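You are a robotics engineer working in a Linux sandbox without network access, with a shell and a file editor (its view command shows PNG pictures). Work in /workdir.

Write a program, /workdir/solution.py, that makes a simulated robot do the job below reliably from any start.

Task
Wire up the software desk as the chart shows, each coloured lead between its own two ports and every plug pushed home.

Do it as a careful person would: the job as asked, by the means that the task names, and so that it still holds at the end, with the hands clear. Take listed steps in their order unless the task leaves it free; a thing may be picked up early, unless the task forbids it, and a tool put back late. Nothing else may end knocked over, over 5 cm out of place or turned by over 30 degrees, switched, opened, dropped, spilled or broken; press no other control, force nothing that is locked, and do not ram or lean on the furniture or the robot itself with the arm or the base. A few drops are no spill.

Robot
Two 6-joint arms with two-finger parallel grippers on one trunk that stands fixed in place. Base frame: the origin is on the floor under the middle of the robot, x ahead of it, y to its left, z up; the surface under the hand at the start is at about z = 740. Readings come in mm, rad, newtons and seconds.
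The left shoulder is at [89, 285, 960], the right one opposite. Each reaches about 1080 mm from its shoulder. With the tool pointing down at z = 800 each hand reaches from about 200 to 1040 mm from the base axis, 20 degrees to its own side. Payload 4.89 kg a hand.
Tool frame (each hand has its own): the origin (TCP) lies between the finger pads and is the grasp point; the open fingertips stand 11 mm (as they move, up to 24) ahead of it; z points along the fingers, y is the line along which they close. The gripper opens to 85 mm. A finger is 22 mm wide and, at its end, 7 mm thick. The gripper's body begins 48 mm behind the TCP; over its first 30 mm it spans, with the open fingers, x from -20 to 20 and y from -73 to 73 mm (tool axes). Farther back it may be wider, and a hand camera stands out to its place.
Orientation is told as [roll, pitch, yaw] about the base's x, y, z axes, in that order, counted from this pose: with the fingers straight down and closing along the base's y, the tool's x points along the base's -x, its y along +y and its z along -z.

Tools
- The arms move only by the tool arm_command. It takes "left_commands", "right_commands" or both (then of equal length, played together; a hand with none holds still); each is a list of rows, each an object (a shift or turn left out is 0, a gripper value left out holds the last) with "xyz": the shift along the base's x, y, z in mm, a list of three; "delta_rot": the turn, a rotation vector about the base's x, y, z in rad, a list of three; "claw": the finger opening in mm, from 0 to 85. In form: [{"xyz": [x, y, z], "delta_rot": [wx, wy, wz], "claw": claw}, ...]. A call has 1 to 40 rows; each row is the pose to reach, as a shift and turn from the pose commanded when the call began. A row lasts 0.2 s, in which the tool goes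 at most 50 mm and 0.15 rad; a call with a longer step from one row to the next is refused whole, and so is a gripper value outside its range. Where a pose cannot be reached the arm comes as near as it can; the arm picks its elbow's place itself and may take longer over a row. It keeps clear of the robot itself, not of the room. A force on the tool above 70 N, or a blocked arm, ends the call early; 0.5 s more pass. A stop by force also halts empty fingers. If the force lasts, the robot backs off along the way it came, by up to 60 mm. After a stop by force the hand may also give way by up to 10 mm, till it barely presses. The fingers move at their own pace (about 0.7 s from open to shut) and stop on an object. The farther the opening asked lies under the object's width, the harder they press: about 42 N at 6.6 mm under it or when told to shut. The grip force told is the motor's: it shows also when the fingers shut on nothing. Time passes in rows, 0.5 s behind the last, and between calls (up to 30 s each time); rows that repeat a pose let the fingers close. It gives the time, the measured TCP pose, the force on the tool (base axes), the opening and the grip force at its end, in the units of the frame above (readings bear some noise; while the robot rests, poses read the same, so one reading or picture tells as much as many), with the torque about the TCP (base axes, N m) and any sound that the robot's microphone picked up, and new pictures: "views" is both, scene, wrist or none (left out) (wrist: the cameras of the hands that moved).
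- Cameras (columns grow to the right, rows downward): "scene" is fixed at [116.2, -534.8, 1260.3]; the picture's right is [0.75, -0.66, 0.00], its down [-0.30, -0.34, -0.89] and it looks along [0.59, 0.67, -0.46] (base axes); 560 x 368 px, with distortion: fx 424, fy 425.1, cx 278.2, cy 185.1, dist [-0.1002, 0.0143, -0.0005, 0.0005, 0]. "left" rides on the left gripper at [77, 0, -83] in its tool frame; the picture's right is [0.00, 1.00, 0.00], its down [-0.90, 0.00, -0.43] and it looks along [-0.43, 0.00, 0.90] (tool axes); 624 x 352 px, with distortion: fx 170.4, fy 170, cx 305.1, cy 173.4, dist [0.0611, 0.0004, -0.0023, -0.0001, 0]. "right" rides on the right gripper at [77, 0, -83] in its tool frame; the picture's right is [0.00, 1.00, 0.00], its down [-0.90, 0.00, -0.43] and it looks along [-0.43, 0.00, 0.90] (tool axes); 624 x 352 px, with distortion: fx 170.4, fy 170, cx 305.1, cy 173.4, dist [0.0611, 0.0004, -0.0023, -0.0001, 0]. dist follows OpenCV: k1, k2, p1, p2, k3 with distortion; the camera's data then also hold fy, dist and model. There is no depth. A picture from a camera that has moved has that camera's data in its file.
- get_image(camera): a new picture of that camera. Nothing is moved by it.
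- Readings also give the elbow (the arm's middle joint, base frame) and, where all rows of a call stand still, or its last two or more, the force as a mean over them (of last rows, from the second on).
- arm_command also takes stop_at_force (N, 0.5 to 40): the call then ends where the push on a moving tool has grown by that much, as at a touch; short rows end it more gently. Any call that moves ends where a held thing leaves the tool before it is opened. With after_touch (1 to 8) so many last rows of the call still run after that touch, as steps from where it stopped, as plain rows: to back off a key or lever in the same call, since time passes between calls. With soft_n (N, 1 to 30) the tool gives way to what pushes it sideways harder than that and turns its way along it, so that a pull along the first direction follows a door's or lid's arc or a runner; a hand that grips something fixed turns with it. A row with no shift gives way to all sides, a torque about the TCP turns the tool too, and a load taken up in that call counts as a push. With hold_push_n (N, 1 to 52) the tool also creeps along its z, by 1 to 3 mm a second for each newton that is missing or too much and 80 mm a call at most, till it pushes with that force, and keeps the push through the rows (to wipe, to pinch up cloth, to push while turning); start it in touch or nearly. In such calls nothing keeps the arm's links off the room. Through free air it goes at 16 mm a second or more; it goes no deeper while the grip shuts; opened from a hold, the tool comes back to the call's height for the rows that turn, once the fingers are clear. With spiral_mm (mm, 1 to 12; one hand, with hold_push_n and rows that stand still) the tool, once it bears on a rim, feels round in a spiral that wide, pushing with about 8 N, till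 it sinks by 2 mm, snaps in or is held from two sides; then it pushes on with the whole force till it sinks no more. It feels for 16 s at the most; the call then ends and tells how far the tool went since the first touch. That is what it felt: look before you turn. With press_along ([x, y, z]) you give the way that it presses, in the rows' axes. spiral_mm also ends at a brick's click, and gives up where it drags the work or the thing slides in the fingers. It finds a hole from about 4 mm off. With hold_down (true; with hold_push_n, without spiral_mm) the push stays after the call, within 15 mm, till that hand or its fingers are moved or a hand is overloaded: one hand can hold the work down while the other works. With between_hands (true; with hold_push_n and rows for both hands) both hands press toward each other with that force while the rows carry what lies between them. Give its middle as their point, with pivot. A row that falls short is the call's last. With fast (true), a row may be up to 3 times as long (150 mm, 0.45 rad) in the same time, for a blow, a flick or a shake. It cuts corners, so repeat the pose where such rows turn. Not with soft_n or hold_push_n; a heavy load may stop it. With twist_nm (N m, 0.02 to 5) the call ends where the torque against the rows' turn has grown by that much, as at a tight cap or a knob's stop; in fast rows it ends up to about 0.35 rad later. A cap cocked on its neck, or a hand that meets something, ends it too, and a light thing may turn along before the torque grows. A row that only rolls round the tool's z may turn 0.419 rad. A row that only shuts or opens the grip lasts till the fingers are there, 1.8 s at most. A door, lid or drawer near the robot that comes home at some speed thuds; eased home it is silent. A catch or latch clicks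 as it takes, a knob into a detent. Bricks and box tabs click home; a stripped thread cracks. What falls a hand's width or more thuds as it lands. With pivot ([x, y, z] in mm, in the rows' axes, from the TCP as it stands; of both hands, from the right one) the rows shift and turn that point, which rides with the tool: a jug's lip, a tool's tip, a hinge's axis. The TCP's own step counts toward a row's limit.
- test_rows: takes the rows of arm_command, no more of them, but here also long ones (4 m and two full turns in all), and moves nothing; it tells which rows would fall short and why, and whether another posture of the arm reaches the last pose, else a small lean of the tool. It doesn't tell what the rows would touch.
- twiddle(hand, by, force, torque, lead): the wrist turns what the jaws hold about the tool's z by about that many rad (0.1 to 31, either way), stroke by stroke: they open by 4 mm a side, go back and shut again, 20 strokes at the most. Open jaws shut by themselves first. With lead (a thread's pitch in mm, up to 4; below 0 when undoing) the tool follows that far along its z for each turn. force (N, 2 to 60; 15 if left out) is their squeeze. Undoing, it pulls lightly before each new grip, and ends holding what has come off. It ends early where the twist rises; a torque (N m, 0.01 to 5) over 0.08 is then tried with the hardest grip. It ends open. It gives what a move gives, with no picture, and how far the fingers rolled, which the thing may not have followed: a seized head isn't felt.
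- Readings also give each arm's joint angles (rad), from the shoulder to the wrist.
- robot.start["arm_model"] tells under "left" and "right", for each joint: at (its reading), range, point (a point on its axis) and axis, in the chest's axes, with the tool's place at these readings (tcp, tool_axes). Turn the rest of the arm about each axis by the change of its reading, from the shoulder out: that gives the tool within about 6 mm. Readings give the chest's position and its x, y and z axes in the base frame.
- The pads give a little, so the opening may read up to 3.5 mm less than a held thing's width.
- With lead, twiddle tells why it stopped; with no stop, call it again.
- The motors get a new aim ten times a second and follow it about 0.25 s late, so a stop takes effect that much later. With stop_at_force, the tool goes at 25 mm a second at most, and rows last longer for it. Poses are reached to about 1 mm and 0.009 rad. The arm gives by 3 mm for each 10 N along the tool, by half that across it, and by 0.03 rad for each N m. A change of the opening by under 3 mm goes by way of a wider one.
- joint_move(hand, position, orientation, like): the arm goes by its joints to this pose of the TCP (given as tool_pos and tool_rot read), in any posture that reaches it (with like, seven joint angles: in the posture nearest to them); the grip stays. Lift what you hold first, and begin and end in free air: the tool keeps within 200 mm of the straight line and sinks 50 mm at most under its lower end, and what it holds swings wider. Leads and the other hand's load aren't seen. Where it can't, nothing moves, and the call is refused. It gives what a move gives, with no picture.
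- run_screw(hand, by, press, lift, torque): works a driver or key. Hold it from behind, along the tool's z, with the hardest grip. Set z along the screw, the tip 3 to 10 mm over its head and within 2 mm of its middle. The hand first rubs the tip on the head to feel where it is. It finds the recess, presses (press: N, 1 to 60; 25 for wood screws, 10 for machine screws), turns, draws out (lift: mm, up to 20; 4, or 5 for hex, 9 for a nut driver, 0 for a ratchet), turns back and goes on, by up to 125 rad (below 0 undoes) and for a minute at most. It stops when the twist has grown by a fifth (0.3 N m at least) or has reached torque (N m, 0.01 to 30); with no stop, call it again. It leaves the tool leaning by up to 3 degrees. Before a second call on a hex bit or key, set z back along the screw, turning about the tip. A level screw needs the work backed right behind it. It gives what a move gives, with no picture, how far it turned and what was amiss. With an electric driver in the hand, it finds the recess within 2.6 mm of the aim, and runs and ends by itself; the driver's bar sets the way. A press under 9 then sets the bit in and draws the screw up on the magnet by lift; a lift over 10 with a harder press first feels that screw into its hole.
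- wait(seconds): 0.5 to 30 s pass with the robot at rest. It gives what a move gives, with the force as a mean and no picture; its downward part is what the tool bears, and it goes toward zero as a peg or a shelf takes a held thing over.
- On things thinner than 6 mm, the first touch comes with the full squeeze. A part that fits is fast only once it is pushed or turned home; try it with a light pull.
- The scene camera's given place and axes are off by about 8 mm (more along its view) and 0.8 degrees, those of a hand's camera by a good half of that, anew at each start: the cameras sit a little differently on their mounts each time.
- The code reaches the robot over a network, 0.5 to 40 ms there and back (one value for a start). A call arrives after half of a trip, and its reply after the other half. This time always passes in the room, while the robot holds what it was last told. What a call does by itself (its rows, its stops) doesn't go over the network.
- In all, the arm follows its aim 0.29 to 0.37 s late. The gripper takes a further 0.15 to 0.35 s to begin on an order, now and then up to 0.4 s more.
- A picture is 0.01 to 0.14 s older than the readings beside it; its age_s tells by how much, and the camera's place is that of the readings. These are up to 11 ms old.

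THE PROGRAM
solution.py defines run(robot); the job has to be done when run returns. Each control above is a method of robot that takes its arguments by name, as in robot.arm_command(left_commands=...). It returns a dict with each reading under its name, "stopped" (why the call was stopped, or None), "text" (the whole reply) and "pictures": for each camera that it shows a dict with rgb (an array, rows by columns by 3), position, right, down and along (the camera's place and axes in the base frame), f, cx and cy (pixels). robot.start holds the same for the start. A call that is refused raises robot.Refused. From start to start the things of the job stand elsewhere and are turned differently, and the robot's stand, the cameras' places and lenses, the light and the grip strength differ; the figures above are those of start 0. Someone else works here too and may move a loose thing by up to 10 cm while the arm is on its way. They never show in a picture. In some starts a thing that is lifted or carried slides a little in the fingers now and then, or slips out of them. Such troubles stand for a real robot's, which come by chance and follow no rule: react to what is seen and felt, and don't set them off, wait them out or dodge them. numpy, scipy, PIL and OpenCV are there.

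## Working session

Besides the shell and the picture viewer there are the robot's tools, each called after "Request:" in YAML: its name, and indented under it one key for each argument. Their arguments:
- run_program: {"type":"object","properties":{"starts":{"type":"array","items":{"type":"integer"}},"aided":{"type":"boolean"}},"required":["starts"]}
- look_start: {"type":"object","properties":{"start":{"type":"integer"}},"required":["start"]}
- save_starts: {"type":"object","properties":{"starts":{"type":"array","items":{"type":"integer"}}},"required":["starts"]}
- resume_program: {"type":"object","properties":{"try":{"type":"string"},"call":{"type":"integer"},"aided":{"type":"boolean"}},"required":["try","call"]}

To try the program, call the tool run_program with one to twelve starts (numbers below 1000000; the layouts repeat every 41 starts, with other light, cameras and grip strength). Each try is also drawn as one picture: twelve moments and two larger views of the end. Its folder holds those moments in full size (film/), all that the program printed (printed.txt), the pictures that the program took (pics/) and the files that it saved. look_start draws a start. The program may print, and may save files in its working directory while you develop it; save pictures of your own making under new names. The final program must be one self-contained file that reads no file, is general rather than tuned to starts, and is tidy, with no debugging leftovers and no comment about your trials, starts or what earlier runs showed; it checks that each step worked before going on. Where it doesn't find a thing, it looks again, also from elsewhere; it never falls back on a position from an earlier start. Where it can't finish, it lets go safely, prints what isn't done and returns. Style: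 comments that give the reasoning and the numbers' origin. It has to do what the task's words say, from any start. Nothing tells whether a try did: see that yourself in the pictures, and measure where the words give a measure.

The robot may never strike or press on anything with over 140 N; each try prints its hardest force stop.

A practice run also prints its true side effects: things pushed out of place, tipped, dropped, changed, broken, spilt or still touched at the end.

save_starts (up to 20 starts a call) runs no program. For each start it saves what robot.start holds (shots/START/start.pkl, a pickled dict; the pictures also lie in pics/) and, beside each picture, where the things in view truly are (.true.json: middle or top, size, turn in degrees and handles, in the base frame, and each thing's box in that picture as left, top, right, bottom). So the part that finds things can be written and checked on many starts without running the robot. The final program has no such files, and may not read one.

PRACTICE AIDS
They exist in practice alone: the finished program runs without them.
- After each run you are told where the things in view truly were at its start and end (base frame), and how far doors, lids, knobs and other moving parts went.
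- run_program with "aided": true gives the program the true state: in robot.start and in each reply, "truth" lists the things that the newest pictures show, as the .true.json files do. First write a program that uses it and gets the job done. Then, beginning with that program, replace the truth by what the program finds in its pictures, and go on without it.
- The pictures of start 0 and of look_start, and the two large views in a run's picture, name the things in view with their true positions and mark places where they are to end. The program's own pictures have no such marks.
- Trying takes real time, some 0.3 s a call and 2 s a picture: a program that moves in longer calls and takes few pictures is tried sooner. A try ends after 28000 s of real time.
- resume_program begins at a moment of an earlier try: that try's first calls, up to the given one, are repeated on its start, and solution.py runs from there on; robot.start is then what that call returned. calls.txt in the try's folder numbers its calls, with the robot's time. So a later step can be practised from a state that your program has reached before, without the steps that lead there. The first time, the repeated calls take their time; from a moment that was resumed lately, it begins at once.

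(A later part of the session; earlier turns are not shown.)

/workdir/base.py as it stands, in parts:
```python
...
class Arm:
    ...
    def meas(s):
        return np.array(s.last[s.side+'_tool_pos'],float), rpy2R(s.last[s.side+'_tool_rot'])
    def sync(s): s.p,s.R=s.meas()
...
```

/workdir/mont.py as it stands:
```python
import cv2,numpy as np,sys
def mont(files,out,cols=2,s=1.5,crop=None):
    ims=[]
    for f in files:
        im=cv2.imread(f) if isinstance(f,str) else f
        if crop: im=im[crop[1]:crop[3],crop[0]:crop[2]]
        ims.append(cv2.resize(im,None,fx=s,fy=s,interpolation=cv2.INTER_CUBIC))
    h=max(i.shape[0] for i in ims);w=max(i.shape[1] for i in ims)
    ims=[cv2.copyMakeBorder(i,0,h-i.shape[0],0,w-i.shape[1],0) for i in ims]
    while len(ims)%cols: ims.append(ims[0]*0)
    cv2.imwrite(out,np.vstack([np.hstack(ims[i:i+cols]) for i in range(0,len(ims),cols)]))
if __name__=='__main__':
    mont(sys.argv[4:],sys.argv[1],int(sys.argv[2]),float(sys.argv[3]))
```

Request:
run_program:
  starts: [0]
  aided: true

```text
start 0: the program ran to its end; ended at 48 s after 36 calls; force stops 0; side effects: none; picture: runs/004_start0/film.png
truly, at the start (base frame, mm): red patch lead middle [548.0, 211.0, 743.0]; red banana plug middle [673.0, 229.0, 745.0], turned -92.0 degrees; red banana plug middle [671.0, 185.0, 745.0], turned -92.0 degrees; black patch lead middle [603.0, 356.0, 743.0]; black banana plug middle [728.0, 365.0, 745.0], turned -96.0 degrees; black banana plug middle [723.0, 322.0, 745.0], turned -96.0 degrees; blue patch lead middle [587.0, -9.0, 743.0]; blue network plug middle [700.0, 41.0, 745.0], turned -76.0 degrees; blue network plug middle [710.0, -2.0, 745.0], turned -76.0 degrees; green patch lead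 middle [568.0, 136.0, 742.0]; green audio plug middle [692.0, 141.0, 744.0], turned -98.0 degrees; green audio plug middle [686.0, 97.0, 744.0], turned -98.0 degrees; yellow patch lead middle [567.0, -236.0, 742.0]; yellow barrel plug middle [682.0, -210.0, 745.0], turned -86.0 degrees; yellow usb plug middle [691.0, -246.0, 744.0], turned -93.0 degrees; white patch lead middle [642.0, -130.0, 742.0]
truly, at the end (base frame, mm): red patch lead middle [624.0, 311.0, 751.0]; red banana plug middle [772.0, 337.0, 772.0], turned -90.0 degrees; red banana plug middle [676.0, 178.0, 745.0], turned -139.0 degrees; black patch lead middle [603.0, 356.0, 743.0]; black banana plug middle [728.0, 365.0, 745.0], turned -96.0 degrees; black banana plug middle [723.0, 322.0, 745.0], turned -96.0 degrees; blue patch lead middle [587.0, -9.0, 743.0]; blue network plug middle [700.0, 41.0, 745.0], turned -76.0 degrees; blue network plug middle [710.0, -2.0, 745.0], turned -76.0 degrees; green patch lead middle [568.0, 136.0, 742.0]; green audio plug middle [692.0, 141.0, 744.0], turned -98.0 degrees; green audio plug middle [686.0, 97.0, 744.0], turned -98.0 degrees; yellow patch lead middle [567.0, -236.0, 742.0]; yellow barrel plug middle [682.0, -210.0, 745.0], turned -86.0 degrees; yellow usb plug middle [691.0, -246.0, 744.0], turned -93.0 degrees; white patch lead middle [642.0, -130.0, 742.0]
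, 336.7, 794.5] rot [0.005, -0.176, 0.002] F [-1.6, 4.4, 1.3] w 10.1 41.6 
   T [763.0, 337.0, 772.0] -90.0 90
   T [676.0, 179.0, 745.0] -136.0 90
10 cmd [751.9 335.3 793.9] pos [750.6, 336.7, 794.7] rot [0.005, -0.176, 0.002] F [-3.8, 3.3, 1.7] w 10.1 42.0 
   T [764.0, 337.0, 772.0] -90.0 90
   T [676.0, 179.0, 745.0] -136.0 90
12 cmd [753.9 335.3 793.9] pos [752.9, 336.4, 794.6] rot [0.005, -0.174, 0.002] F [-3.2, 3.7, 3.0] w 10.1 41.3 
   T [766.0, 337.0, 772.0] -90.0 90
   T [676.0, 179.0, 745.0] -136.0 90
14 cmd [755.9 335.3 793.9] pos [754.1, 336.8, 794.9] rot [0.005, -0.171, 0.002] F [-7.2, 3.5, 2.6] w 10.1 42.3 
   T [767.0, 337.0, 772.0] -90.0 90
   T [676.0, 179.0, 745.0] -137.0 90
15 cmd [756.9 335.3 793.9] pos [754.6, 336.5, 795.0] rot [0.005, -0.169, 0.002] F [-8.9, 3.8, 3.0] w 10.1 41.8 
   T [768.0, 337.0, 772.0] -90.0 90
   T [676.0, 179.0, 745.0] -137.0 90
16 cmd [757.9 335.3 793.9] pos [755.6, 336.6, 794.8] rot [0.007, -0.168, 0.003] F [-9.6, 4.8, 3.8] w 10.1 42.3 
   T [768.0, 337.0, 772.0] -90.0 90
   T [676.0, 179.0, 745.0] -137.0 90
17 cmd [758.9 335.3 793.9] pos [755.6, 336.6, 794.8] rot [0.007, -0.168, 0.003] F [-10.0, 5.2, 3.6] w 10.1 42.0 
   T [768.0, 337.0, 772.0] -90.0 90
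   T [676.0, 179.0, 745.0] -137.0 90
18 cmd [759.9 335.3 793.9] pos [757.7, 336.5, 794.8] rot [0.005, -0.169, 0.002] F [-8.2, 3.8, 2.8] w 10.1 42.2 
   T [770.0, 337.0, 772.0] -90.0 90
   T [676.0, 178.0, 745.0] -138.0 90
19 cmd [760.9 335.3 793.9] pos [759.1, 336.6, 795.1] rot [0.007, -0.169, 0.002] F [-8.2, 5.5, 3.9] w 10.1 42.3 ['heard: snap']
   T [772.0, 337.0, 772.0] -90.0 90
   T [676.0, 178.0, 745.0] -138.0 90
20 cmd [761.9 335.3 793.9] pos [759.7, 336.8, 795.0] rot [0.005, -0.169, 0.002] F [-8.3, 3.2, 2.6] w 10.1 41.5 
   T [772.0, 337.0, 772.0] -90.0 90
   T [676.0, 178.0, 745.0] -139.0 90
21 cmd [762.9 335.3 793.9] pos [759.8, 336.8, 795.1] rot [0.007, -0.166, 0.002] F [-14.2, 4.7, 4.6] w 10.1 41.7 
   T [772.0, 337.0, 772.0] -90.0 90
   T [676.0, 178.0, 745.0] -139.0 90
back cmd [759.9 335.3 793.9] pos [759.6, 336.7, 794.9] rot [0.007, -0.173, 0.002] F [-4.2, 6.2, 3.2] w 10.1 41.9 
open cmd [759.9 335.3 793.9] pos [759.6, 336.8, 794.9] rot [0.007, -0.173, 0.002] F [-0.1, 0.5, 0.6] w 25.8 0.0 
   T [772.0, 337.0, 772.0] -90.0 90
   T [676.0, 178.0, 745.0] -139.0 90
away cmd [749.9 335.3 833.9] pos [750.3, 336.2, 833.7] rot [0.0, -0.18, 0.004] F [-1.3, -0.1, -0.3] w 25.8 0.1 
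   T [772.0, 337.0, 772.0] -90.0 90
   T [676.0, 178.0, 745.0] -139.0 90
```

```bash
cd /workdir; head -42 runs/004_start0/printed.txt | cut -c1-170; ls runs/004_start0/pics/*.png | xargs -n1 basename | tr '\n' ' '; python3 -c "
from mont import *
import glob
f=sorted(glob.glob('runs/004_start0/pics/*.png'))[3:]
mont([cv2.imread(x)[::-1,::-1][40:290,180:460] for x in f],'v/a.png',4,1.7)"
```

```text
 cmd [740. 280. 790.] pos [739.6, 280.2, 789.8] rot [-0.002, -0.175, 0.002] F [-0.1, 0.3, 0.5] w 0.1 29.5 
touch cmd [740. 280. 768.] pos [739.4, 279.8, 768.2] rot [-0.002, -0.175, 0.002] F [1.1, 0.0, -0.5] w 0.1 29.9 
touch cmd [740. 280. 767.] pos [739.3, 279.8, 768.3] rot [-0.002, -0.175, 0.002] F [-0.2, -0.7, 0.1] w 0.1 29.5 
touch cmd [740. 280. 766.] pos [739.4, 279.8, 766.3] rot [-0.002, -0.175, 0.002] F [0.1, 0.3, -0.2] w 0.1 29.7 
touch cmd [740. 280. 765.] pos [739.3, 279.7, 765.4] rot [-0.002, -0.175, 0.002] F [0.0, 0.0, -0.1] w 0.1 29.9 
touch cmd [740. 280. 764.] pos [739.3, 279.7, 765.4] rot [-0.002, -0.175, 0.002] F [0.8, -0.7, 2.4] w 0.1 29.6 
touch cmd [740. 280. 763.] pos [740.0, 279.8, 765.6] rot [-0.002, -0.171, 0.002] F [-2.6, 0.1, 2.6] w 0.1 30.6 
down cmd [659.2 229.5 766.9] pos [659.6, 230.5, 767.9] rot [-0.002, -0.175, -0.033] F [-0.1, -0.6, -0.9] w 27.7 0.0 
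shut cmd [659.2 229.5 766.9] pos [659.6, 230.5, 768.1] rot [-0.002, -0.175, -0.033] F [0.2, 0.1, 0.4] w 10.1 41.6 
   T [672.0, 230.0, 745.0] -92.0 90
   T [671.0, 185.0, 745.0] -92.0 90
up cmd [659.2 229.5 793.9] pos [659.3, 227.9, 794.6] rot [-0.002, -0.175, -0.033] F [-0.5, 0.8, 0.1] w 10.1 42.2 
   T [672.0, 227.0, 772.0] -92.0 90
   T [671.0, 185.0, 745.0] -92.0 90
pre cmd [735.9 335.3 793.9] pos [737.2, 334.7, 793.9] rot [0.002, -0.174, -0.001] F [0.4, 1.1, 0.1] w 10.1 41.7 
   T [750.0, 335.0, 771.0] -90.0 90
   T [675.0, 181.0, 745.0] -126.0 90
-2 cmd [739.9 335.3 793.9] pos [740.6, 335.4, 793.7] rot [0.002, -0.174, -0.001] F [0.0, 0.1, 0.2] w 10.1 42.1 
   T [754.0, 335.0, 771.0] -90.0 90
   T [675.0, 181.0, 745.0] -127.0 90
0 cmd [741.9 335.3 793.9] pos [742.9, 335.1, 794.6] rot [0.002, -0.174, -0.001] F [-0.2, -0.7, 0.3] w 10.1 41.8 
   T [756.0, 335.0, 772.0] -90.0 90
   T [675.0, 179.0, 745.0] -133.0 90
2 cmd [743.9 335.3 793.9] pos [743.7, 335.7, 794.5] rot [0.002, -0.173, -0.001] F [-2.7, 1.3, -0.6] w 10.1 42.1 
   T [757.0, 336.0, 772.0] -90.0 90
   T [675.0, 179.0, 745.0] -133.0 90
4 cmd [745.9 335.3 793.9] pos [744.2, 335.9, 794.2] rot [0.003, -0.171, 0.0] F [-7.0, 3.2, 2.4] w 10.1 42.1 
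   T [757.0, 336.0, 771.0] -90.0 90
   T [675.0, 179.0, 745.0] -133.0 90
6 cmd [747.9 335.3 793.9] pos [747.4, 336.6, 794.7] rot [0.005, -0.176, 0.002] F [-2.4, 3.3, 3.0] w 10.1 41.9 
   T [760.0, 337.0, 772.0] -90.0 90
   T [676.0, 179.0, 745.0] -136.0 90
8 cmd [749.9 335.3 793.9] pos [749.7, 336.7, 794.5] rot [0.005, -0.176, 0.002] F [-1.6, 4.4, 1.3] w 10.1 41.6 
   T [763.0, 337.0, 772.0] -90.0 90
   T [676.0, 179.0, 745.0] -136.0 90
10 cmd [751.9 335.3 793.9] pos [750.6, 336.7, 794.7] rot [0.005, -0.176, 0.002] F [-3.8, 3.3, 1.7] w 10.1 42.0 
   T [764.0, 337.0, 772.0] -90.0 90
   T [676.0, 179.0, 745.0] -136.0 90
12 cmd [753.9 335.3 793.9] pos [752.9, 336.4, 794.6] rot [0.005, -0.174, 0.002] F [-3.2, 3.7, 3.0] w 10.1 41.3 
   T [766.0, 337.0, 772.0] -90.0 90
   T [676.0, 179.0, 745.0] -136.0 90
14 cmd [755.9 335.3 793.9] pos [754.1, 336.8, 794.9] rot [0.005, -0.171, 0.002] F [-7.2, 3.5, 2.6] w 10.1 42.3 
000_left.png 000_right.png 000_scene.png 012_left.png 014_left.png 015_left.png 016_left.png 017_right.png 018_left.png 021_left.png 026_left.png 038_left.png 040_right.png 042_left.png 043_left.png 044_right.png 
```

View /workdir/v/a.png

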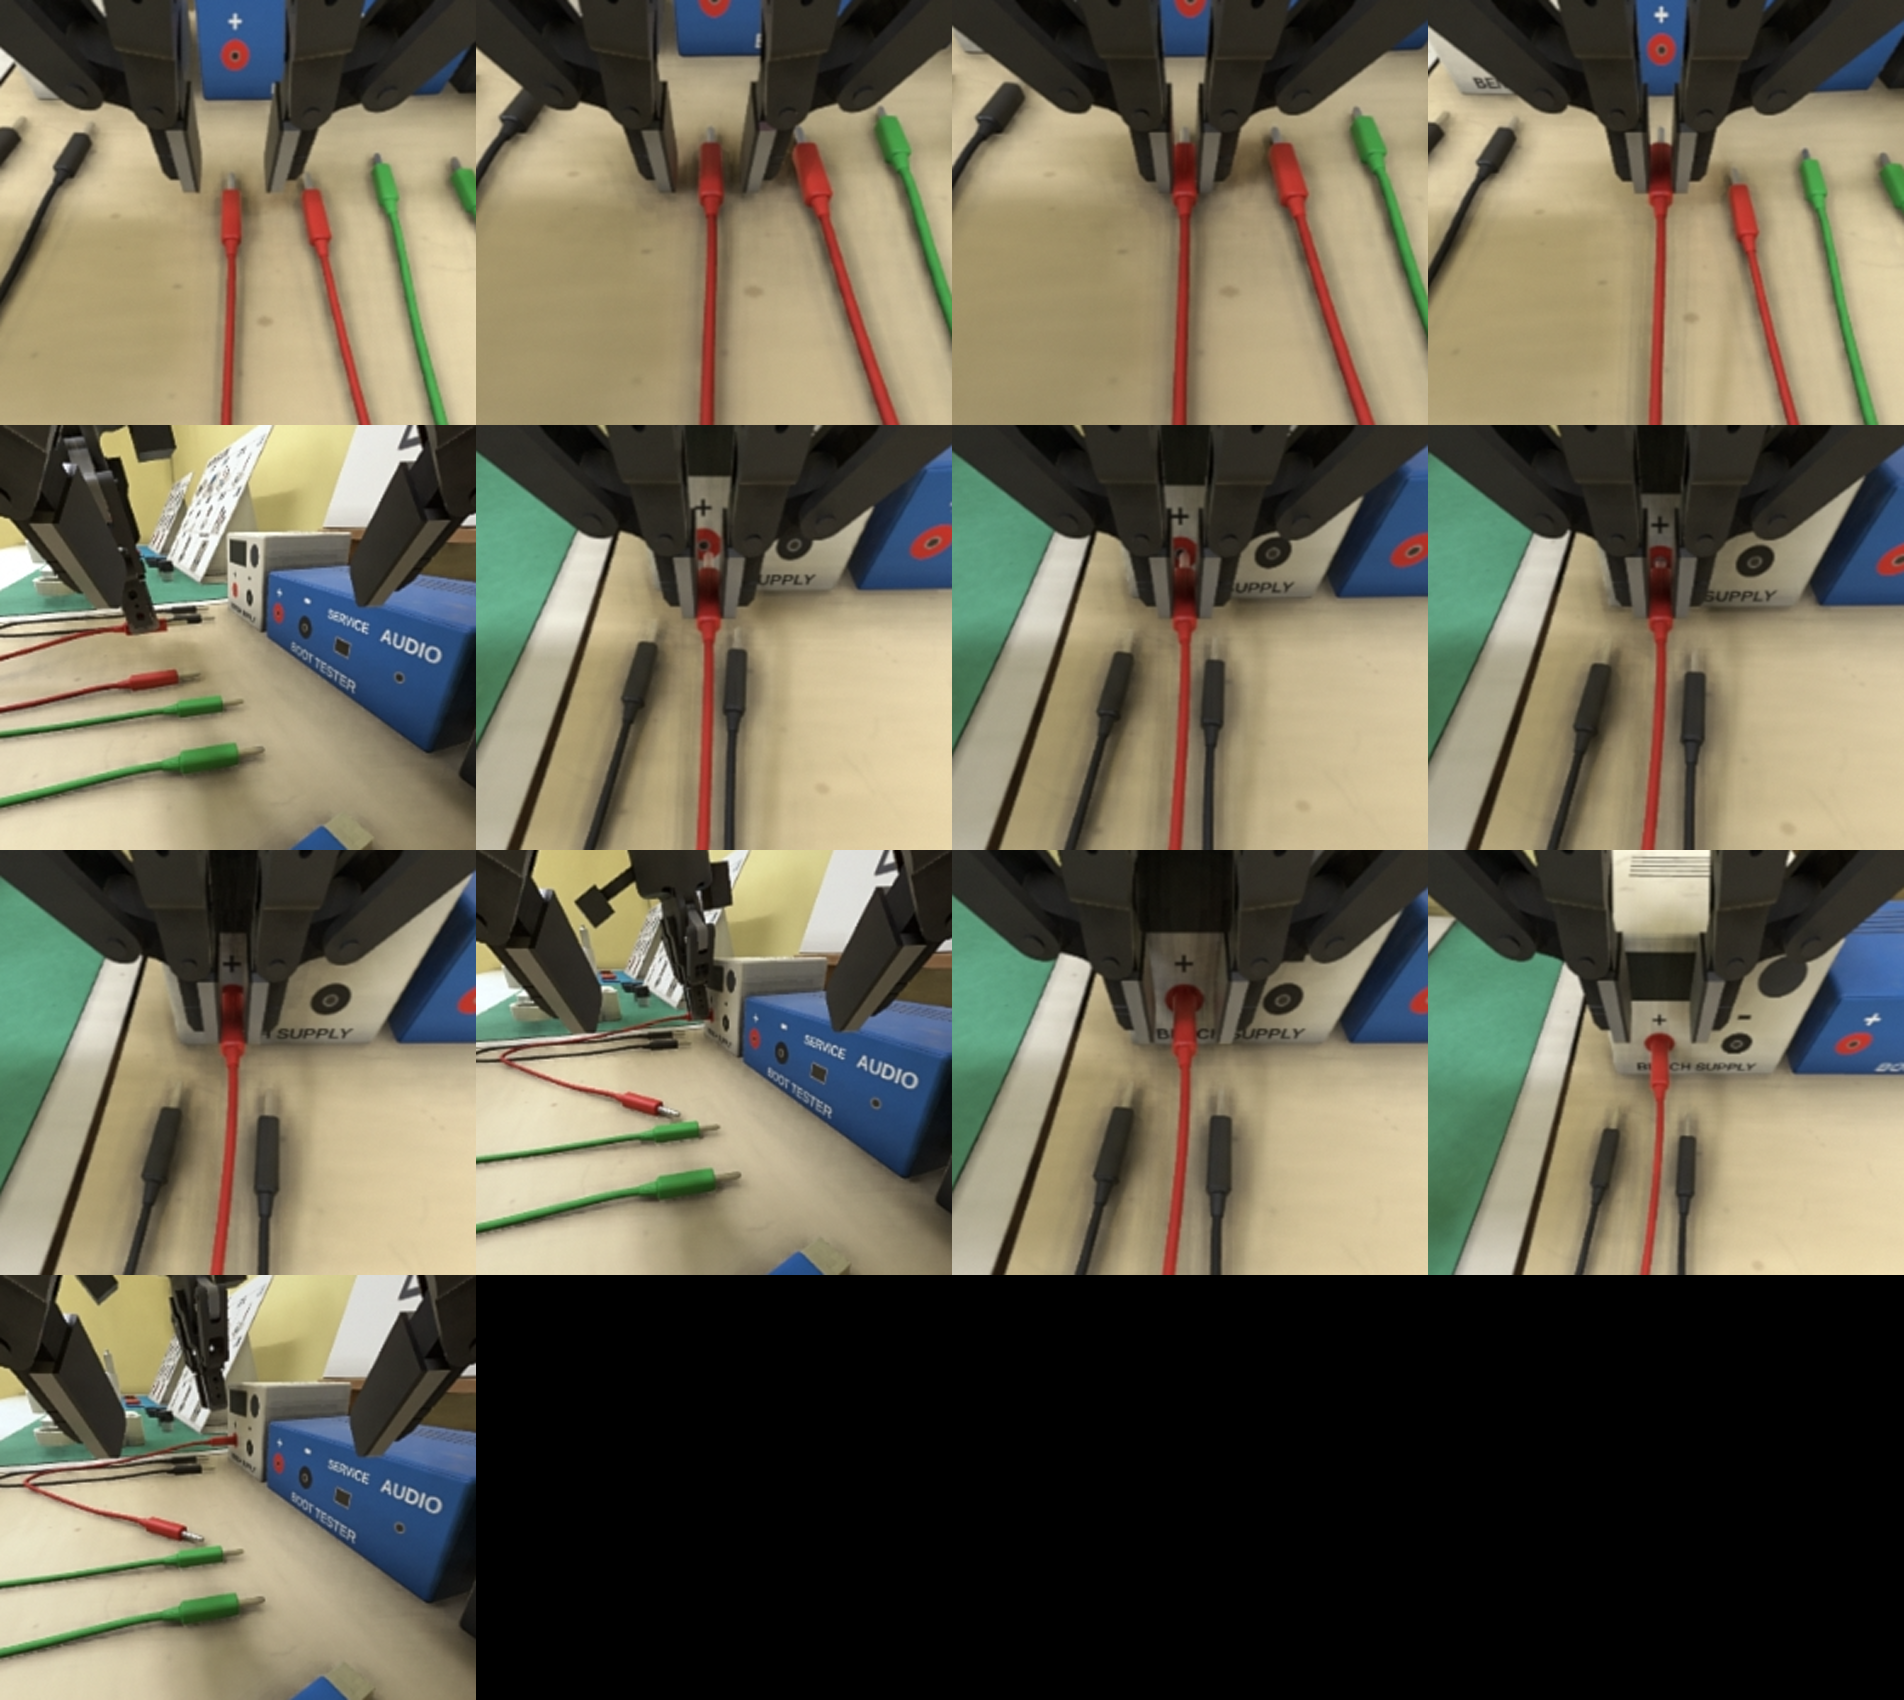

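```bash
cd /workdir; mkdir -p src; cat > src/a_core.py <<'EOF'
import cv2
import numpy as np
from scipy import ndimage
from scipy.optimize import least_squares
from scipy.spatial.transform import Rotation

UP = np.array([0.0, 0.0, 1.0])
DESK_Z = 740.0
PORT_HEIGHT = 32.0
IVORY, BLUE, SLATE, ORANGE = (205, 203, 190), (45, 90, 160), (52, 54, 56), (215, 100, 35)
RED, BLACK, WOOD = (200, 50, 45), (35, 35, 35), (200, 185, 145)
DEVICES = [(-28, 76, 96, IVORY), (91, 269, 62, BLUE), (284, 376, 112, SLATE), (390, 490, 58, ORANGE), (503, 603, 58, IVORY)]
PORTS = [(0, IVORY, (5,), RED), (46, IVORY, (5,), BLACK), (114, BLUE, (5,), RED), (158, BLUE, (5,), BLACK),
         (202, BLUE, (13, 9.5), None), (246, BLUE, (4.4,), None), (308, SLATE, (4.4,), None), (352, SLATE, (6.5,), None),
         (417, ORANGE, (13, 9.5), None), (463, ORANGE, (9.3, 3.5), None), (530, IVORY, (13, 5.5), None), (576, IVORY, (13, 5.5), None)]
FINGERS_DOWN = np.diag([-1.0, 1.0, -1.0])
CAMERA_AT = np.array([77.0, 0.0, -83.0])


def attitude(yaw, tilt, roll=0.0):
    return Rotation.from_euler("xyz", [roll, -tilt, yaw]).as_matrix() @ FINGERS_DOWN


def heading(yaw):
    return np.array([np.cos(yaw), np.sin(yaw), 0.0])


class View:
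    def __init__(self, reply, side):
        self.pic = pic = reply["pictures"][side]
        self.side = side
        self.rgb = np.asarray(pic["rgb"])
        u, _, vt = np.linalg.svd(np.array([pic["right"], pic["down"], pic["along"]], float).T)
        self.told_axes = u @ vt
        self.tcp = np.array(reply[side + "_tool_pos"], float)
        self.tool = Rotation.from_euler("xyz", reply[side + "_tool_rot"]).as_matrix() @ FINGERS_DOWN
        self.width = reply[side + "_width"]
        self.told_place = np.array(pic["position"], float)
        self.mount(np.zeros(6))

    def mount(self, error):
        self.place = self.told_place + self.told_axes @ error[:3]
        self.axes = self.told_axes @ Rotation.from_rotvec(error[3:]).as_matrix()
        return self

    def project(self, points):
        q = (points - self.place) @ self.axes
        depth = np.maximum(q[..., 2], 1.0)
        x, y = np.clip(q[..., 0] / depth, -4, 4), np.clip(q[..., 1] / depth, -4, 4)
        k1, k2, p1, p2, k3 = self.pic["dist"]
        r2 = x * x + y * y
        radial = 1 + r2 * (k1 + r2 * (k2 + r2 * k3))
        xd = x * radial + 2 * p1 * x * y + p2 * (r2 + 2 * x * x)
        yd = y * radial + p1 * (r2 + 2 * y * y) + 2 * p2 * x * y
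        return np.stack([self.pic["f"] * xd + self.pic["cx"], self.pic["fy"] * yd + self.pic["cy"]], -1)

    def sample(self, points, image=None, how=cv2.INTER_LINEAR):
        uv = self.project(points).astype(np.float32)
        return cv2.remap(self.rgb if image is None else image, uv[..., 0], uv[..., 1], how)

    def shows(self, points, rows=205):
        uv = self.project(points)
        return (uv[..., 0] > 1) & (uv[..., 0] < self.rgb.shape[1] - 2) & (uv[..., 1] > 1) & (uv[..., 1] < rows)


class Panel:
    def __init__(self, x, y, desk_z, yaw):
        self.pose = np.array([x, y, desk_z, yaw], float)
        self.origin, self.yaw, self.desk_z = self.pose[:3], yaw, desk_z
        self.inward, self.along = heading(yaw), heading(yaw - np.pi / 2)

    def point(self, u, out, height):
        u, out, height = (np.asarray(a, float)[..., None] for a in np.broadcast_arrays(u, out, height))
        return self.origin + u * self.along - out * self.inward + height * UP

    def local(self, points):
        q = points - self.origin
        return q @ self.along, -q @ self.inward, q[..., 2]

    def port(self, k):
        return self.point(PORTS[k][0], 0, PORT_HEIGHT)


def front_picture(u, h):
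    picture = np.zeros(u.shape + (3,), np.float32) + (110, 100, 80)
    for left, right, _, colour in DEVICES:
        picture[(u > left) & (u < right)] = colour
    for at, _, hole, disc in PORTS:
        if disc:
            picture[np.hypot(u - at, h - PORT_HEIGHT) < 9] = disc
        picture[(abs(u - at) < hole[0] / 2) & (abs(h - PORT_HEIGHT) < hole[-1] / 2)] = BLACK
    picture[h < 0] = WOOD
    return cv2.GaussianBlur(picture.astype(np.float32), (0, 0), 1.0)


def find_panel(view):
    step = 3.0
    u, h = np.meshgrid(np.arange(-30, 606, step), np.arange(51, -16, -step))
    model = front_picture(u, h)
    wide_u, wide_h = np.meshgrid(np.arange(-600, 600, step), h[:, 0])

    def search(xs, yaws):
        best = (-1.0,)
        for x in xs:
            for yaw in yaws:
                trial = Panel(x, 0, DESK_Z, yaw)
                strip = view.sample(trial.point(wide_u, 0, wide_h)).astype(np.float32)
                score = cv2.matchTemplate(strip, model, cv2.TM_CCOEFF_NORMED)[0]
                best = max(best, (score.max(), x, yaw, wide_u[0, score.argmax()] - u[0, 0]))
        return best

    _, x, yaw, _ = search(np.arange(650, 1050, 12), np.radians(np.arange(-24, 25, 3)))
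    score, x, yaw, shift = search(x + np.arange(-12, 13, 3), yaw + np.radians(np.arange(-3, 3.1, 0.75)))
    return Panel(*Panel(x, 0, DESK_Z, yaw).point(shift, 0, 0), yaw), score


PORT_SCALE = 4


def port_picture(k):
    _, face, hole, disc = PORTS[k]
    half = (11, 11) if disc else (hole[0] / 2 + 4, hole[-1] / 2 + 4)
    u, h = np.meshgrid(*[np.arange(-int(a * PORT_SCALE), int(a * PORT_SCALE) + 1) / PORT_SCALE for a in half])
    if len(hole) == 1:
        outside = np.hypot(u, h) - hole[0] / 2
    else:
        outside = np.maximum(abs(u) - hole[0] / 2, abs(h) - hole[1] / 2)
    picture = np.zeros(u.shape + (3,), np.float32) + np.float32(face)
    if disc:
        picture[np.hypot(u, h) < 9] = disc
    picture[outside < 0.9] = (140, 138, 130)
    picture[outside < 0] = (45, 42, 36)
    return cv2.GaussianBlur(picture, (0, 0), 0.4 * PORT_SCALE)


def find_port(view, panel, k, reach):
    model = port_picture(k)
    half_h, half_u = (n // 2 + reach * PORT_SCALE for n in model.shape[:2])
    u, h = np.meshgrid(np.arange(-half_u, half_u + 1) / PORT_SCALE, np.arange(-half_h, half_h + 1) / PORT_SCALE)
    ray = panel.port(k) - view.place
    if abs(ray @ panel.along) > 1.2 * (ray @ panel.inward) or not view.shows(panel.point(PORTS[k][0] + np.array([-12, 12]), 0, PORT_HEIGHT + 8)).all():
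        return None
    patch = view.sample(panel.point(PORTS[k][0] + u, 0, PORT_HEIGHT + h), how=cv2.INTER_CUBIC)
    score = cv2.matchTemplate(patch.astype(np.float32), model, cv2.TM_CCOEFF_NORMED)
    i, j = np.unravel_index(score.argmax(), score.shape)
    if score[i, j] < 0.6 or min(i, j) == 0 or max(i, j) == len(score) - 1:
        return None

    def peak(a, b, c):
        return 0.5 * (a - c) / min(a - 2 * b + c, -1e-9)

    du = (j + peak(*score[i, j - 1:j + 2])) / PORT_SCALE - reach
    dh = (i + peak(*score[i - 1:i + 2, j])) / PORT_SCALE - reach
    return view.project(panel.point(PORTS[k][0] + du, 0, PORT_HEIGHT + dh))


def calibrate(views, panel, mounts, reaches):
    sides = sorted(mounts)
    spread = np.tile([4, 4, 4, 0.008, 0.008, 0.008], len(sides))
    for reach in reaches:
        seen = []
        for view in views:
            found = {k: find_port(view.mount(mounts[view.side]), panel, k, reach) for k in range(len(PORTS))}
            found = {k: uv for k, uv in found.items() if uv is not None}
            if found:
                seen.append((view, np.array([PORTS[k][0] for k in found]), np.array(list(found.values()))))
        if not seen:
            return panel, mounts, 0, np.inf

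        def misses(x):
            trial = Panel(*x[:4])
            errors = dict(zip(sides, x[4:].reshape(-1, 6)))
            return np.concatenate([(view.mount(errors[view.side]).project(trial.point(u, 0, PORT_HEIGHT)) - uv).ravel()
                                   for view, u, uv in seen] + [0.15 * x[4:] / spread, [0.15 * (x[2] - DESK_Z) / 5]])

        fit = least_squares(misses, np.concatenate([panel.pose] + [mounts[s] for s in sides]),
                            loss="soft_l1", f_scale=0.2, x_scale="jac")
        panel, mounts = Panel(*fit.x[:4]), dict(zip(sides, fit.x[4:].reshape(-1, 6)))
        count = sum(len(u) for _, u, _ in seen)
    return panel, mounts, count, np.median(np.hypot(*fit.fun[:2 * count].reshape(-1, 2).T))
EOF
cat > t1.py <<'EOF'
exec(open('src/a_core.py').read())
import pickle,time
log=pickle.load(open('runs/003_start0/log.pkl','rb'))
for i,s in ((2,'left'),(3,'left'),(8,'right')):
    t=time.time();p,sc=find_panel(View(log[i],s));print(p.pose,sc,time.time()-t)
vs=[View(r,k) for r in log for k in r['pictures'] if k!='scene']
t=time.time();p,m,n,e=calibrate(vs,p,{'left':np.zeros(6),'right':np.zeros(6)},(14,6,3));print(p.pose,m,n,e,time.time()-t)
EOF
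python3 t1.py
cat > explore2.py <<'EOF'
import pickle
def both(robot,arms,targets,**kw):
    rows=[a.rows(t,claw=85,hold=1) for a,t in zip(arms,targets)]
    n=max(len(r[0]) for r in rows)
    rep=robot.arm_command(**{a.side+'_commands':r[0]+[r[0][-1]]*(n-len(r[0])) for a,r in zip(arms,rows)},views='wrist')
    for a,r in zip(arms,rows):
        a.last=rep;a.p,a.R=r[1:]
        if np.linalg.norm(a.meas()[0]-a.p)>4 or rep['stopped']: print('SHORT',a.side,a.p,rep['text']);a.sync()
    return rep
def run(robot):
    d=np.radians
    arms=[Arm(robot,'left'),Arm(robot,'right')]
    log=[both(robot,arms,[[([680,y,930],attitude(0,d(35)))] for y in (170,-170)])]
    f=[find_panel(View(log[0],s)) for s in ('left','right')]
    print([(p.pose.round(3),round(float(s),2)) for p,s in f])
    panel=max(f,key=lambda a:a[1])[0]
    def pose(u,out,h,yaw,tilt):
        R=attitude(panel.yaw+d(yaw),d(tilt))
        return [(panel.point(u,out,h)-R@CAMERA_AT,R)]
    for a,b in (((110,170,170,0,25),(470,170,170,0,25)),((110,160,130,30,40),(470,160,130,-30,40)),((110,160,130,-25,40),(470,160,130,25,40)),((110,110,200,0,5),(470,110,200,0,5)),((110,150,230,0,0),(470,150,230,0,0))):
        log.append(both(robot,arms,[pose(*a),pose(*b)]))
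    vs=[View(r,s) for r in log for s in ('left','right')]
    panel,m,n,e=calibrate(vs[:2],panel,{'left':np.zeros(6),'right':np.zeros(6)},(14,))
    panel,m,n,e=calibrate(vs,panel,m,(14,6,3))
    print(panel.pose.round(4),{k:v.round(3).tolist() for k,v in m.items()},n,round(e,3))
    pickle.dump((log,panel.pose,m),open('log.pkl','wb'))
EOF
cat base.py src/a_core.py explore2.py > solution.py
```

```text
[6.98267674e+02 2.38360919e+02 7.40000000e+02 3.92699082e-01] 0.63295275 5.986893177032471
[7.79226894e+02 3.02065952e+02 7.40000000e+02 7.85398163e-02] 0.6362477 5.327786684036255
[ 8.69858328e+02  3.28657594e+02  7.40000000e+02 -2.09439510e-01] 0.5107528 4.022703409194946
[ 7.75383678e+02  3.35740303e+02  7.42323457e+02 -1.78427006e-04] {'left': array([-1.01701472e+00, -3.04327152e+00, -3.39532480e+00, -5.43948911e-04,
       -1.29510239e-02, -3.41215294e-04]), 'right': array([ 9.94904847e-01,  1.55589602e+00,  4.38589650e+00, -4.52430125e-04,
       -3.96232578e-03,  7.91305469e-03])} 49 0.09973998825638523 4.3593974113464355
```

Request:
run_program:
  starts: [0]
  aided: true

```text
start 0: the program ran to its end; ended at 20 s after 6 calls; force stops 0; side effects: none; picture: runs/005_start0/film.png
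truly, at the start (base frame, mm): red patch lead middle [548.0, 211.0, 743.0]; red banana plug middle [673.0, 229.0, 745.0], turned -92.0 degrees; red banana plug middle [671.0, 185.0, 745.0], turned -92.0 degrees; black patch lead middle [603.0, 356.0, 743.0]; black banana plug middle [728.0, 365.0, 745.0], turned -96.0 degrees; black banana plug middle [723.0, 322.0, 745.0], turned -96.0 degrees; blue patch lead middle [587.0, -9.0, 743.0]; blue network plug middle [700.0, 41.0, 745.0], turned -76.0 degrees; blue network plug middle [710.0, -2.0, 745.0], turned -76.0 degrees; green patch lead middle [568.0, 136.0, 742.0]; green audio plug middle [692.0, 141.0, 744.0], turned -98.0 degrees; green audio plug middle [686.0, 97.0, 744.0], turned -98.0 degrees; yellow patch lead middle [567.0, -236.0, 742.0]; yellow barrel plug middle [682.0, -210.0, 745.0], turned -86.0 degrees; yellow usb plug middle [691.0, -246.0, 744.0], turned -93.0 degrees; white patch lead middle [642.0, -130.0, 742.0]
truly, at the end (base frame, mm): red patch lead middle [548.0, 211.0, 743.0]; red banana plug middle [673.0, 229.0, 745.0], turned -92.0 degrees; red banana plug middle [671.0, 185.0, 745.0], turned -92.0 degrees; black patch lead middle [603.0, 356.0, 743.0]; black banana plug middle [728.0, 365.0, 745.0], turned -96.0 degrees; black banana plug middle [723.0, 322.0, 745.0], turned -96.0 degrees; blue patch lead middle [587.0, -9.0, 743.0]; blue network plug middle [700.0, 41.0, 745.0], turned -76.0 degrees; blue network plug middle [710.0, -2.0, 745.0], turned -76.0 degrees; green patch lead middle [568.0, 136.0, 742.0]; green audio plug middle [692.0, 141.0, 744.0], turned -98.0 degrees; green audio plug middle [686.0, 97.0, 744.0], turned -98.0 degrees; yellow patch lead middle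 [567.0, -236.0, 742.0]; yellow barrel plug middle [682.0, -210.0, 745.0], turned -86.0 degrees; yellow usb plug middle [691.0, -246.0, 744.0], turned -93.0 degrees; white patch lead middle [642.0, -130.0, 742.0]
[(array([785., 342., 740.,   0.]), 0.84), (array([ 9.01598e+02,  3.37955e+02,  7.40000e+02, -7.90000e-02]), 0.59)]
[ 7.795389e+02  3.373270e+02  7.392730e+02 -1.100000e-03] {'left': [0.736, -2.049, 1.324, 0.006, -0.013, 0.0], 'right': [1.697, 2.31, 9.426, 0.006, 0.0, 0.009]} 56 0.182
```

```bash
cd /workdir; cat > t2.py <<'EOF'
exec(open('src/a_core.py').read())
import pickle,time,sys
np.set_printoptions(suppress=True,precision=3,linewidth=170)
log,pose,m=pickle.load(open(sys.argv[1]+'/log.pkl','rb'))
vs=[View(r,s) for s in ('left','right') for r in log]
P=Panel(*pose)
for v in vs:
    v.mount(m[v.side])
    d=v.told_place-v.tcp-v.tool@CAMERA_AT
    e=[(k,find_port(v,P,k,3)) for k in range(12)]
    e=np.array([uv-v.project(P.port(k)) for k,uv in e if uv is not None]).reshape(-1,2)
    print(v.side,'base',d,'tool',v.tool.T@d,Rotation.from_matrix(v.tool.T@v.told_axes).as_rotvec().round(4)*1000,len(e),e.mean(0),e.std(0),v.pic['age_s'])
from mont import mont
mont([v.rgb[::-1,::-1,::-1] for v in vs],'v/a.png',3,1)
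EOF
python3 t2.py runs/005_start0 2>/dev/null
```

```text
left base [ 0.084  0.368 -0.409] tool [0.167 0.368 0.383] [-348.  -350.1 1543.2] 9 [-0.123  0.021] [0.112 0.108] 0.02
left base [-0.037  0.568 -0.326] tool [0.171 0.569 0.278] [-350.5 -350.1 1542. ] 6 [0.083 0.022] [0.067 0.065] 0.021
left base [ 0.096  0.504 -0.476] tool [0.048 0.391 0.578] [-348.3 -348.6 1542.8] 4 [ 0.057 -0.057] [0.189 0.09 ] 0.025
left base [ 0.056  0.179 -0.352] tool [0.247 0.185 0.253] [-348.6 -348.4 1542.5] 6 [ 0.07  -0.081] [0.086 0.12 ] 0.045
left base [ 0.345  0.251 -0.279] tool [-0.319  0.252  0.307] [-348.6 -348.4 1542.7] 5 [-0.127  0.034] [0.052 0.064] 0.027
left base [ 0.3    0.566 -0.5  ] tool [-0.3    0.565  0.501] [-348.  -349.2 1542.9] 0 [nan nan] [nan nan] 0.053
right base [-0.236 -0.272  0.238] tool [ 0.058 -0.272 -0.33 ] [-348.4 -349.6 1542.6] 6 [-0.238  0.002] [0.458 0.079] 0.028
right base [-0.081 -0.31  -0.097] tool [ 0.114 -0.31   0.053] [-348.6 -348.6 1543. ] 6 [-0.2   -0.067] [0.569 0.082] 0.028
right base [-0.36  -0.133  0.161] tool [ 0.084 -0.296 -0.281] [-348.6 -348.5 1542.4] 4 [-0.307  0.193] [0.497 0.154] 0.033
right base [-0.264 -0.081 -0.002] tool [ 0.21   0.038 -0.175] [-348.8 -349.2 1541.9] 5 [ 0.22  -0.227] [0.373 0.15 ] 0.052
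right base [-0.155 -0.098  0.421] tool [ 0.119 -0.099 -0.432] [-349.4 -348.4 1542.9] 5 [-0.217  0.075] [0.794 0.073] 0.034
right base [ 0.231 -0.245 -0.091] tool [-0.23  -0.246  0.092] [-348.  -348.5 1542.6] 0 [nan nan] [nan nan] 0.027
```

View /workdir/v/a.png

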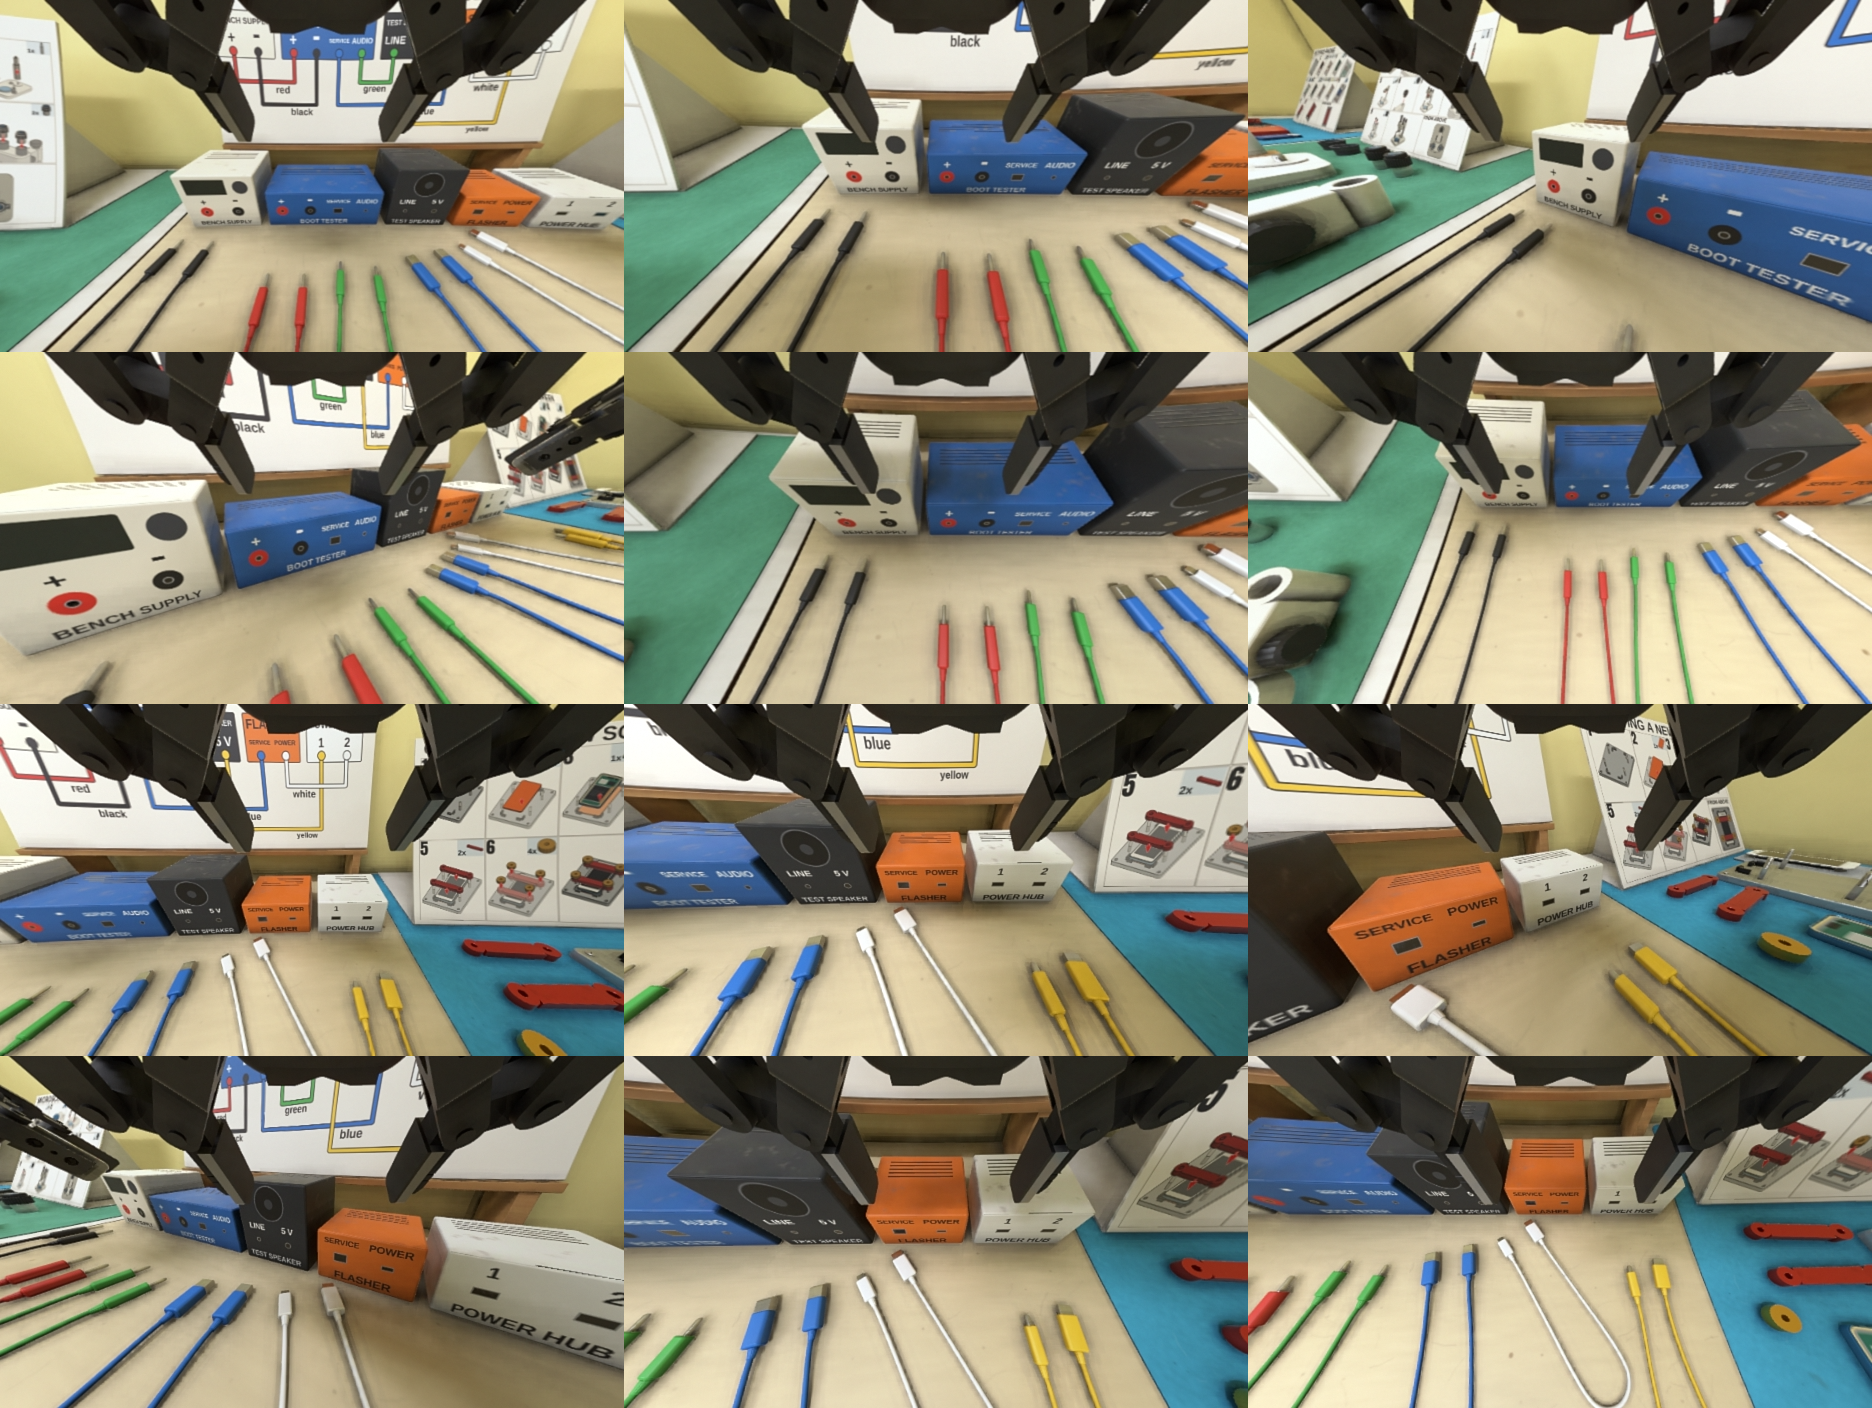

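```bash
cd /workdir; cat > t3.py <<'EOF'
exec(open('src/a_core.py').read())
import pickle,time,sys
np.set_printoptions(suppress=True,precision=2,linewidth=170)
log,pose,m=pickle.load(open(sys.argv[1]+'/log.pkl','rb'))
vs=[View(r,s) for s in ('left','right') for r in log]
P=Panel(*pose)
obs=[(v,k,find_port(v.mount(m[v.side]),P,k,4)) for v in vs for k in range(12)]
obs=[o for o in obs if o[2] is not None]
for mode in (0,1):
  if mode:
    for v in vs: v.told_place=v.tcp+v.tool@CAMERA_AT
  def res(x):
    p=Panel(*x[:4]);mm={'left':x[4:10],'right':x[10:16]};d=x[16:].reshape(12,3)
    return np.concatenate([v.mount(mm[v.side]).project(p.point(PORTS[k][0]+d[k,0],d[k,1],32+d[k,2]))-uv for v,k,uv in obs]+[d.ravel()*.01])
  r=least_squares(res,np.r_[pose,m['left'],m['right'],np.zeros(36)],x_scale='jac',loss='soft_l1',f_scale=.2)
  print(r.x[:16],r.fun[:2*len(obs)].std());print(r.x[16:].reshape(12,3).T)
P=Panel(*r.x[:4]);mm={'left':r.x[4:10],'right':r.x[10:16]}
u,h=np.meshgrid(np.arange(-40,620,1/2.8),np.arange(130,-10,-1/2.8))
ims=[]
for v in (vs[0],vs[6]):
    im=v.mount(mm[v.side]).sample(P.point(u,0,h),how=cv2.INTER_CUBIC)
    for a,b,c,_ in DEVICES: cv2.rectangle(im,(int((a+40)*2.8),int((130-c)*2.8)),(int((b+40)*2.8),int(130*2.8)),(255,0,255),1)
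    ims.append(im)
cv2.imwrite('v/a.png',np.vstack(ims)[...,::-1])
EOF
python3 t3.py runs/005_start0 2>/dev/null
```

```text
[779.79 337.48 739.44   0.     0.98  -1.98   1.2    0.01  -0.01  -0.     1.78   3.23   8.74   0.    -0.     0.01] 0.08537978649166109
[[-0.73 -0.53 -0.46 -0.38 -0.23  0.01 -0.59 -0.42 -0.2   0.22  0.57  2.75]
 [ 0.05  0.02 -0.14 -0.04  0.03 -0.27  0.31  0.18 -0.07  0.1  -0.18 -0.  ]
 [-0.25 -0.19 -0.2  -0.24 -0.26 -0.36  0.36  0.44  0.03  0.28  0.09  0.31]]
[779.38 337.29 740.08   0.     0.88  -1.48   1.45   0.01  -0.01  -0.     1.76   3.41   8.66   0.    -0.     0.01] 0.08466954186711942
[[-0.15 -0.17 -0.39 -0.51 -0.45  0.03 -0.55 -0.35 -0.23  0.1   0.31  2.38]
 [ 0.18  0.15 -0.01  0.12  0.1  -0.6  -0.08 -0.13 -0.26  0.2   0.05  0.28]
 [ 0.27  0.26  0.17  0.11 -0.11 -0.51  0.13  0.07 -0.3   0.08 -0.17 -0.  ]]
```

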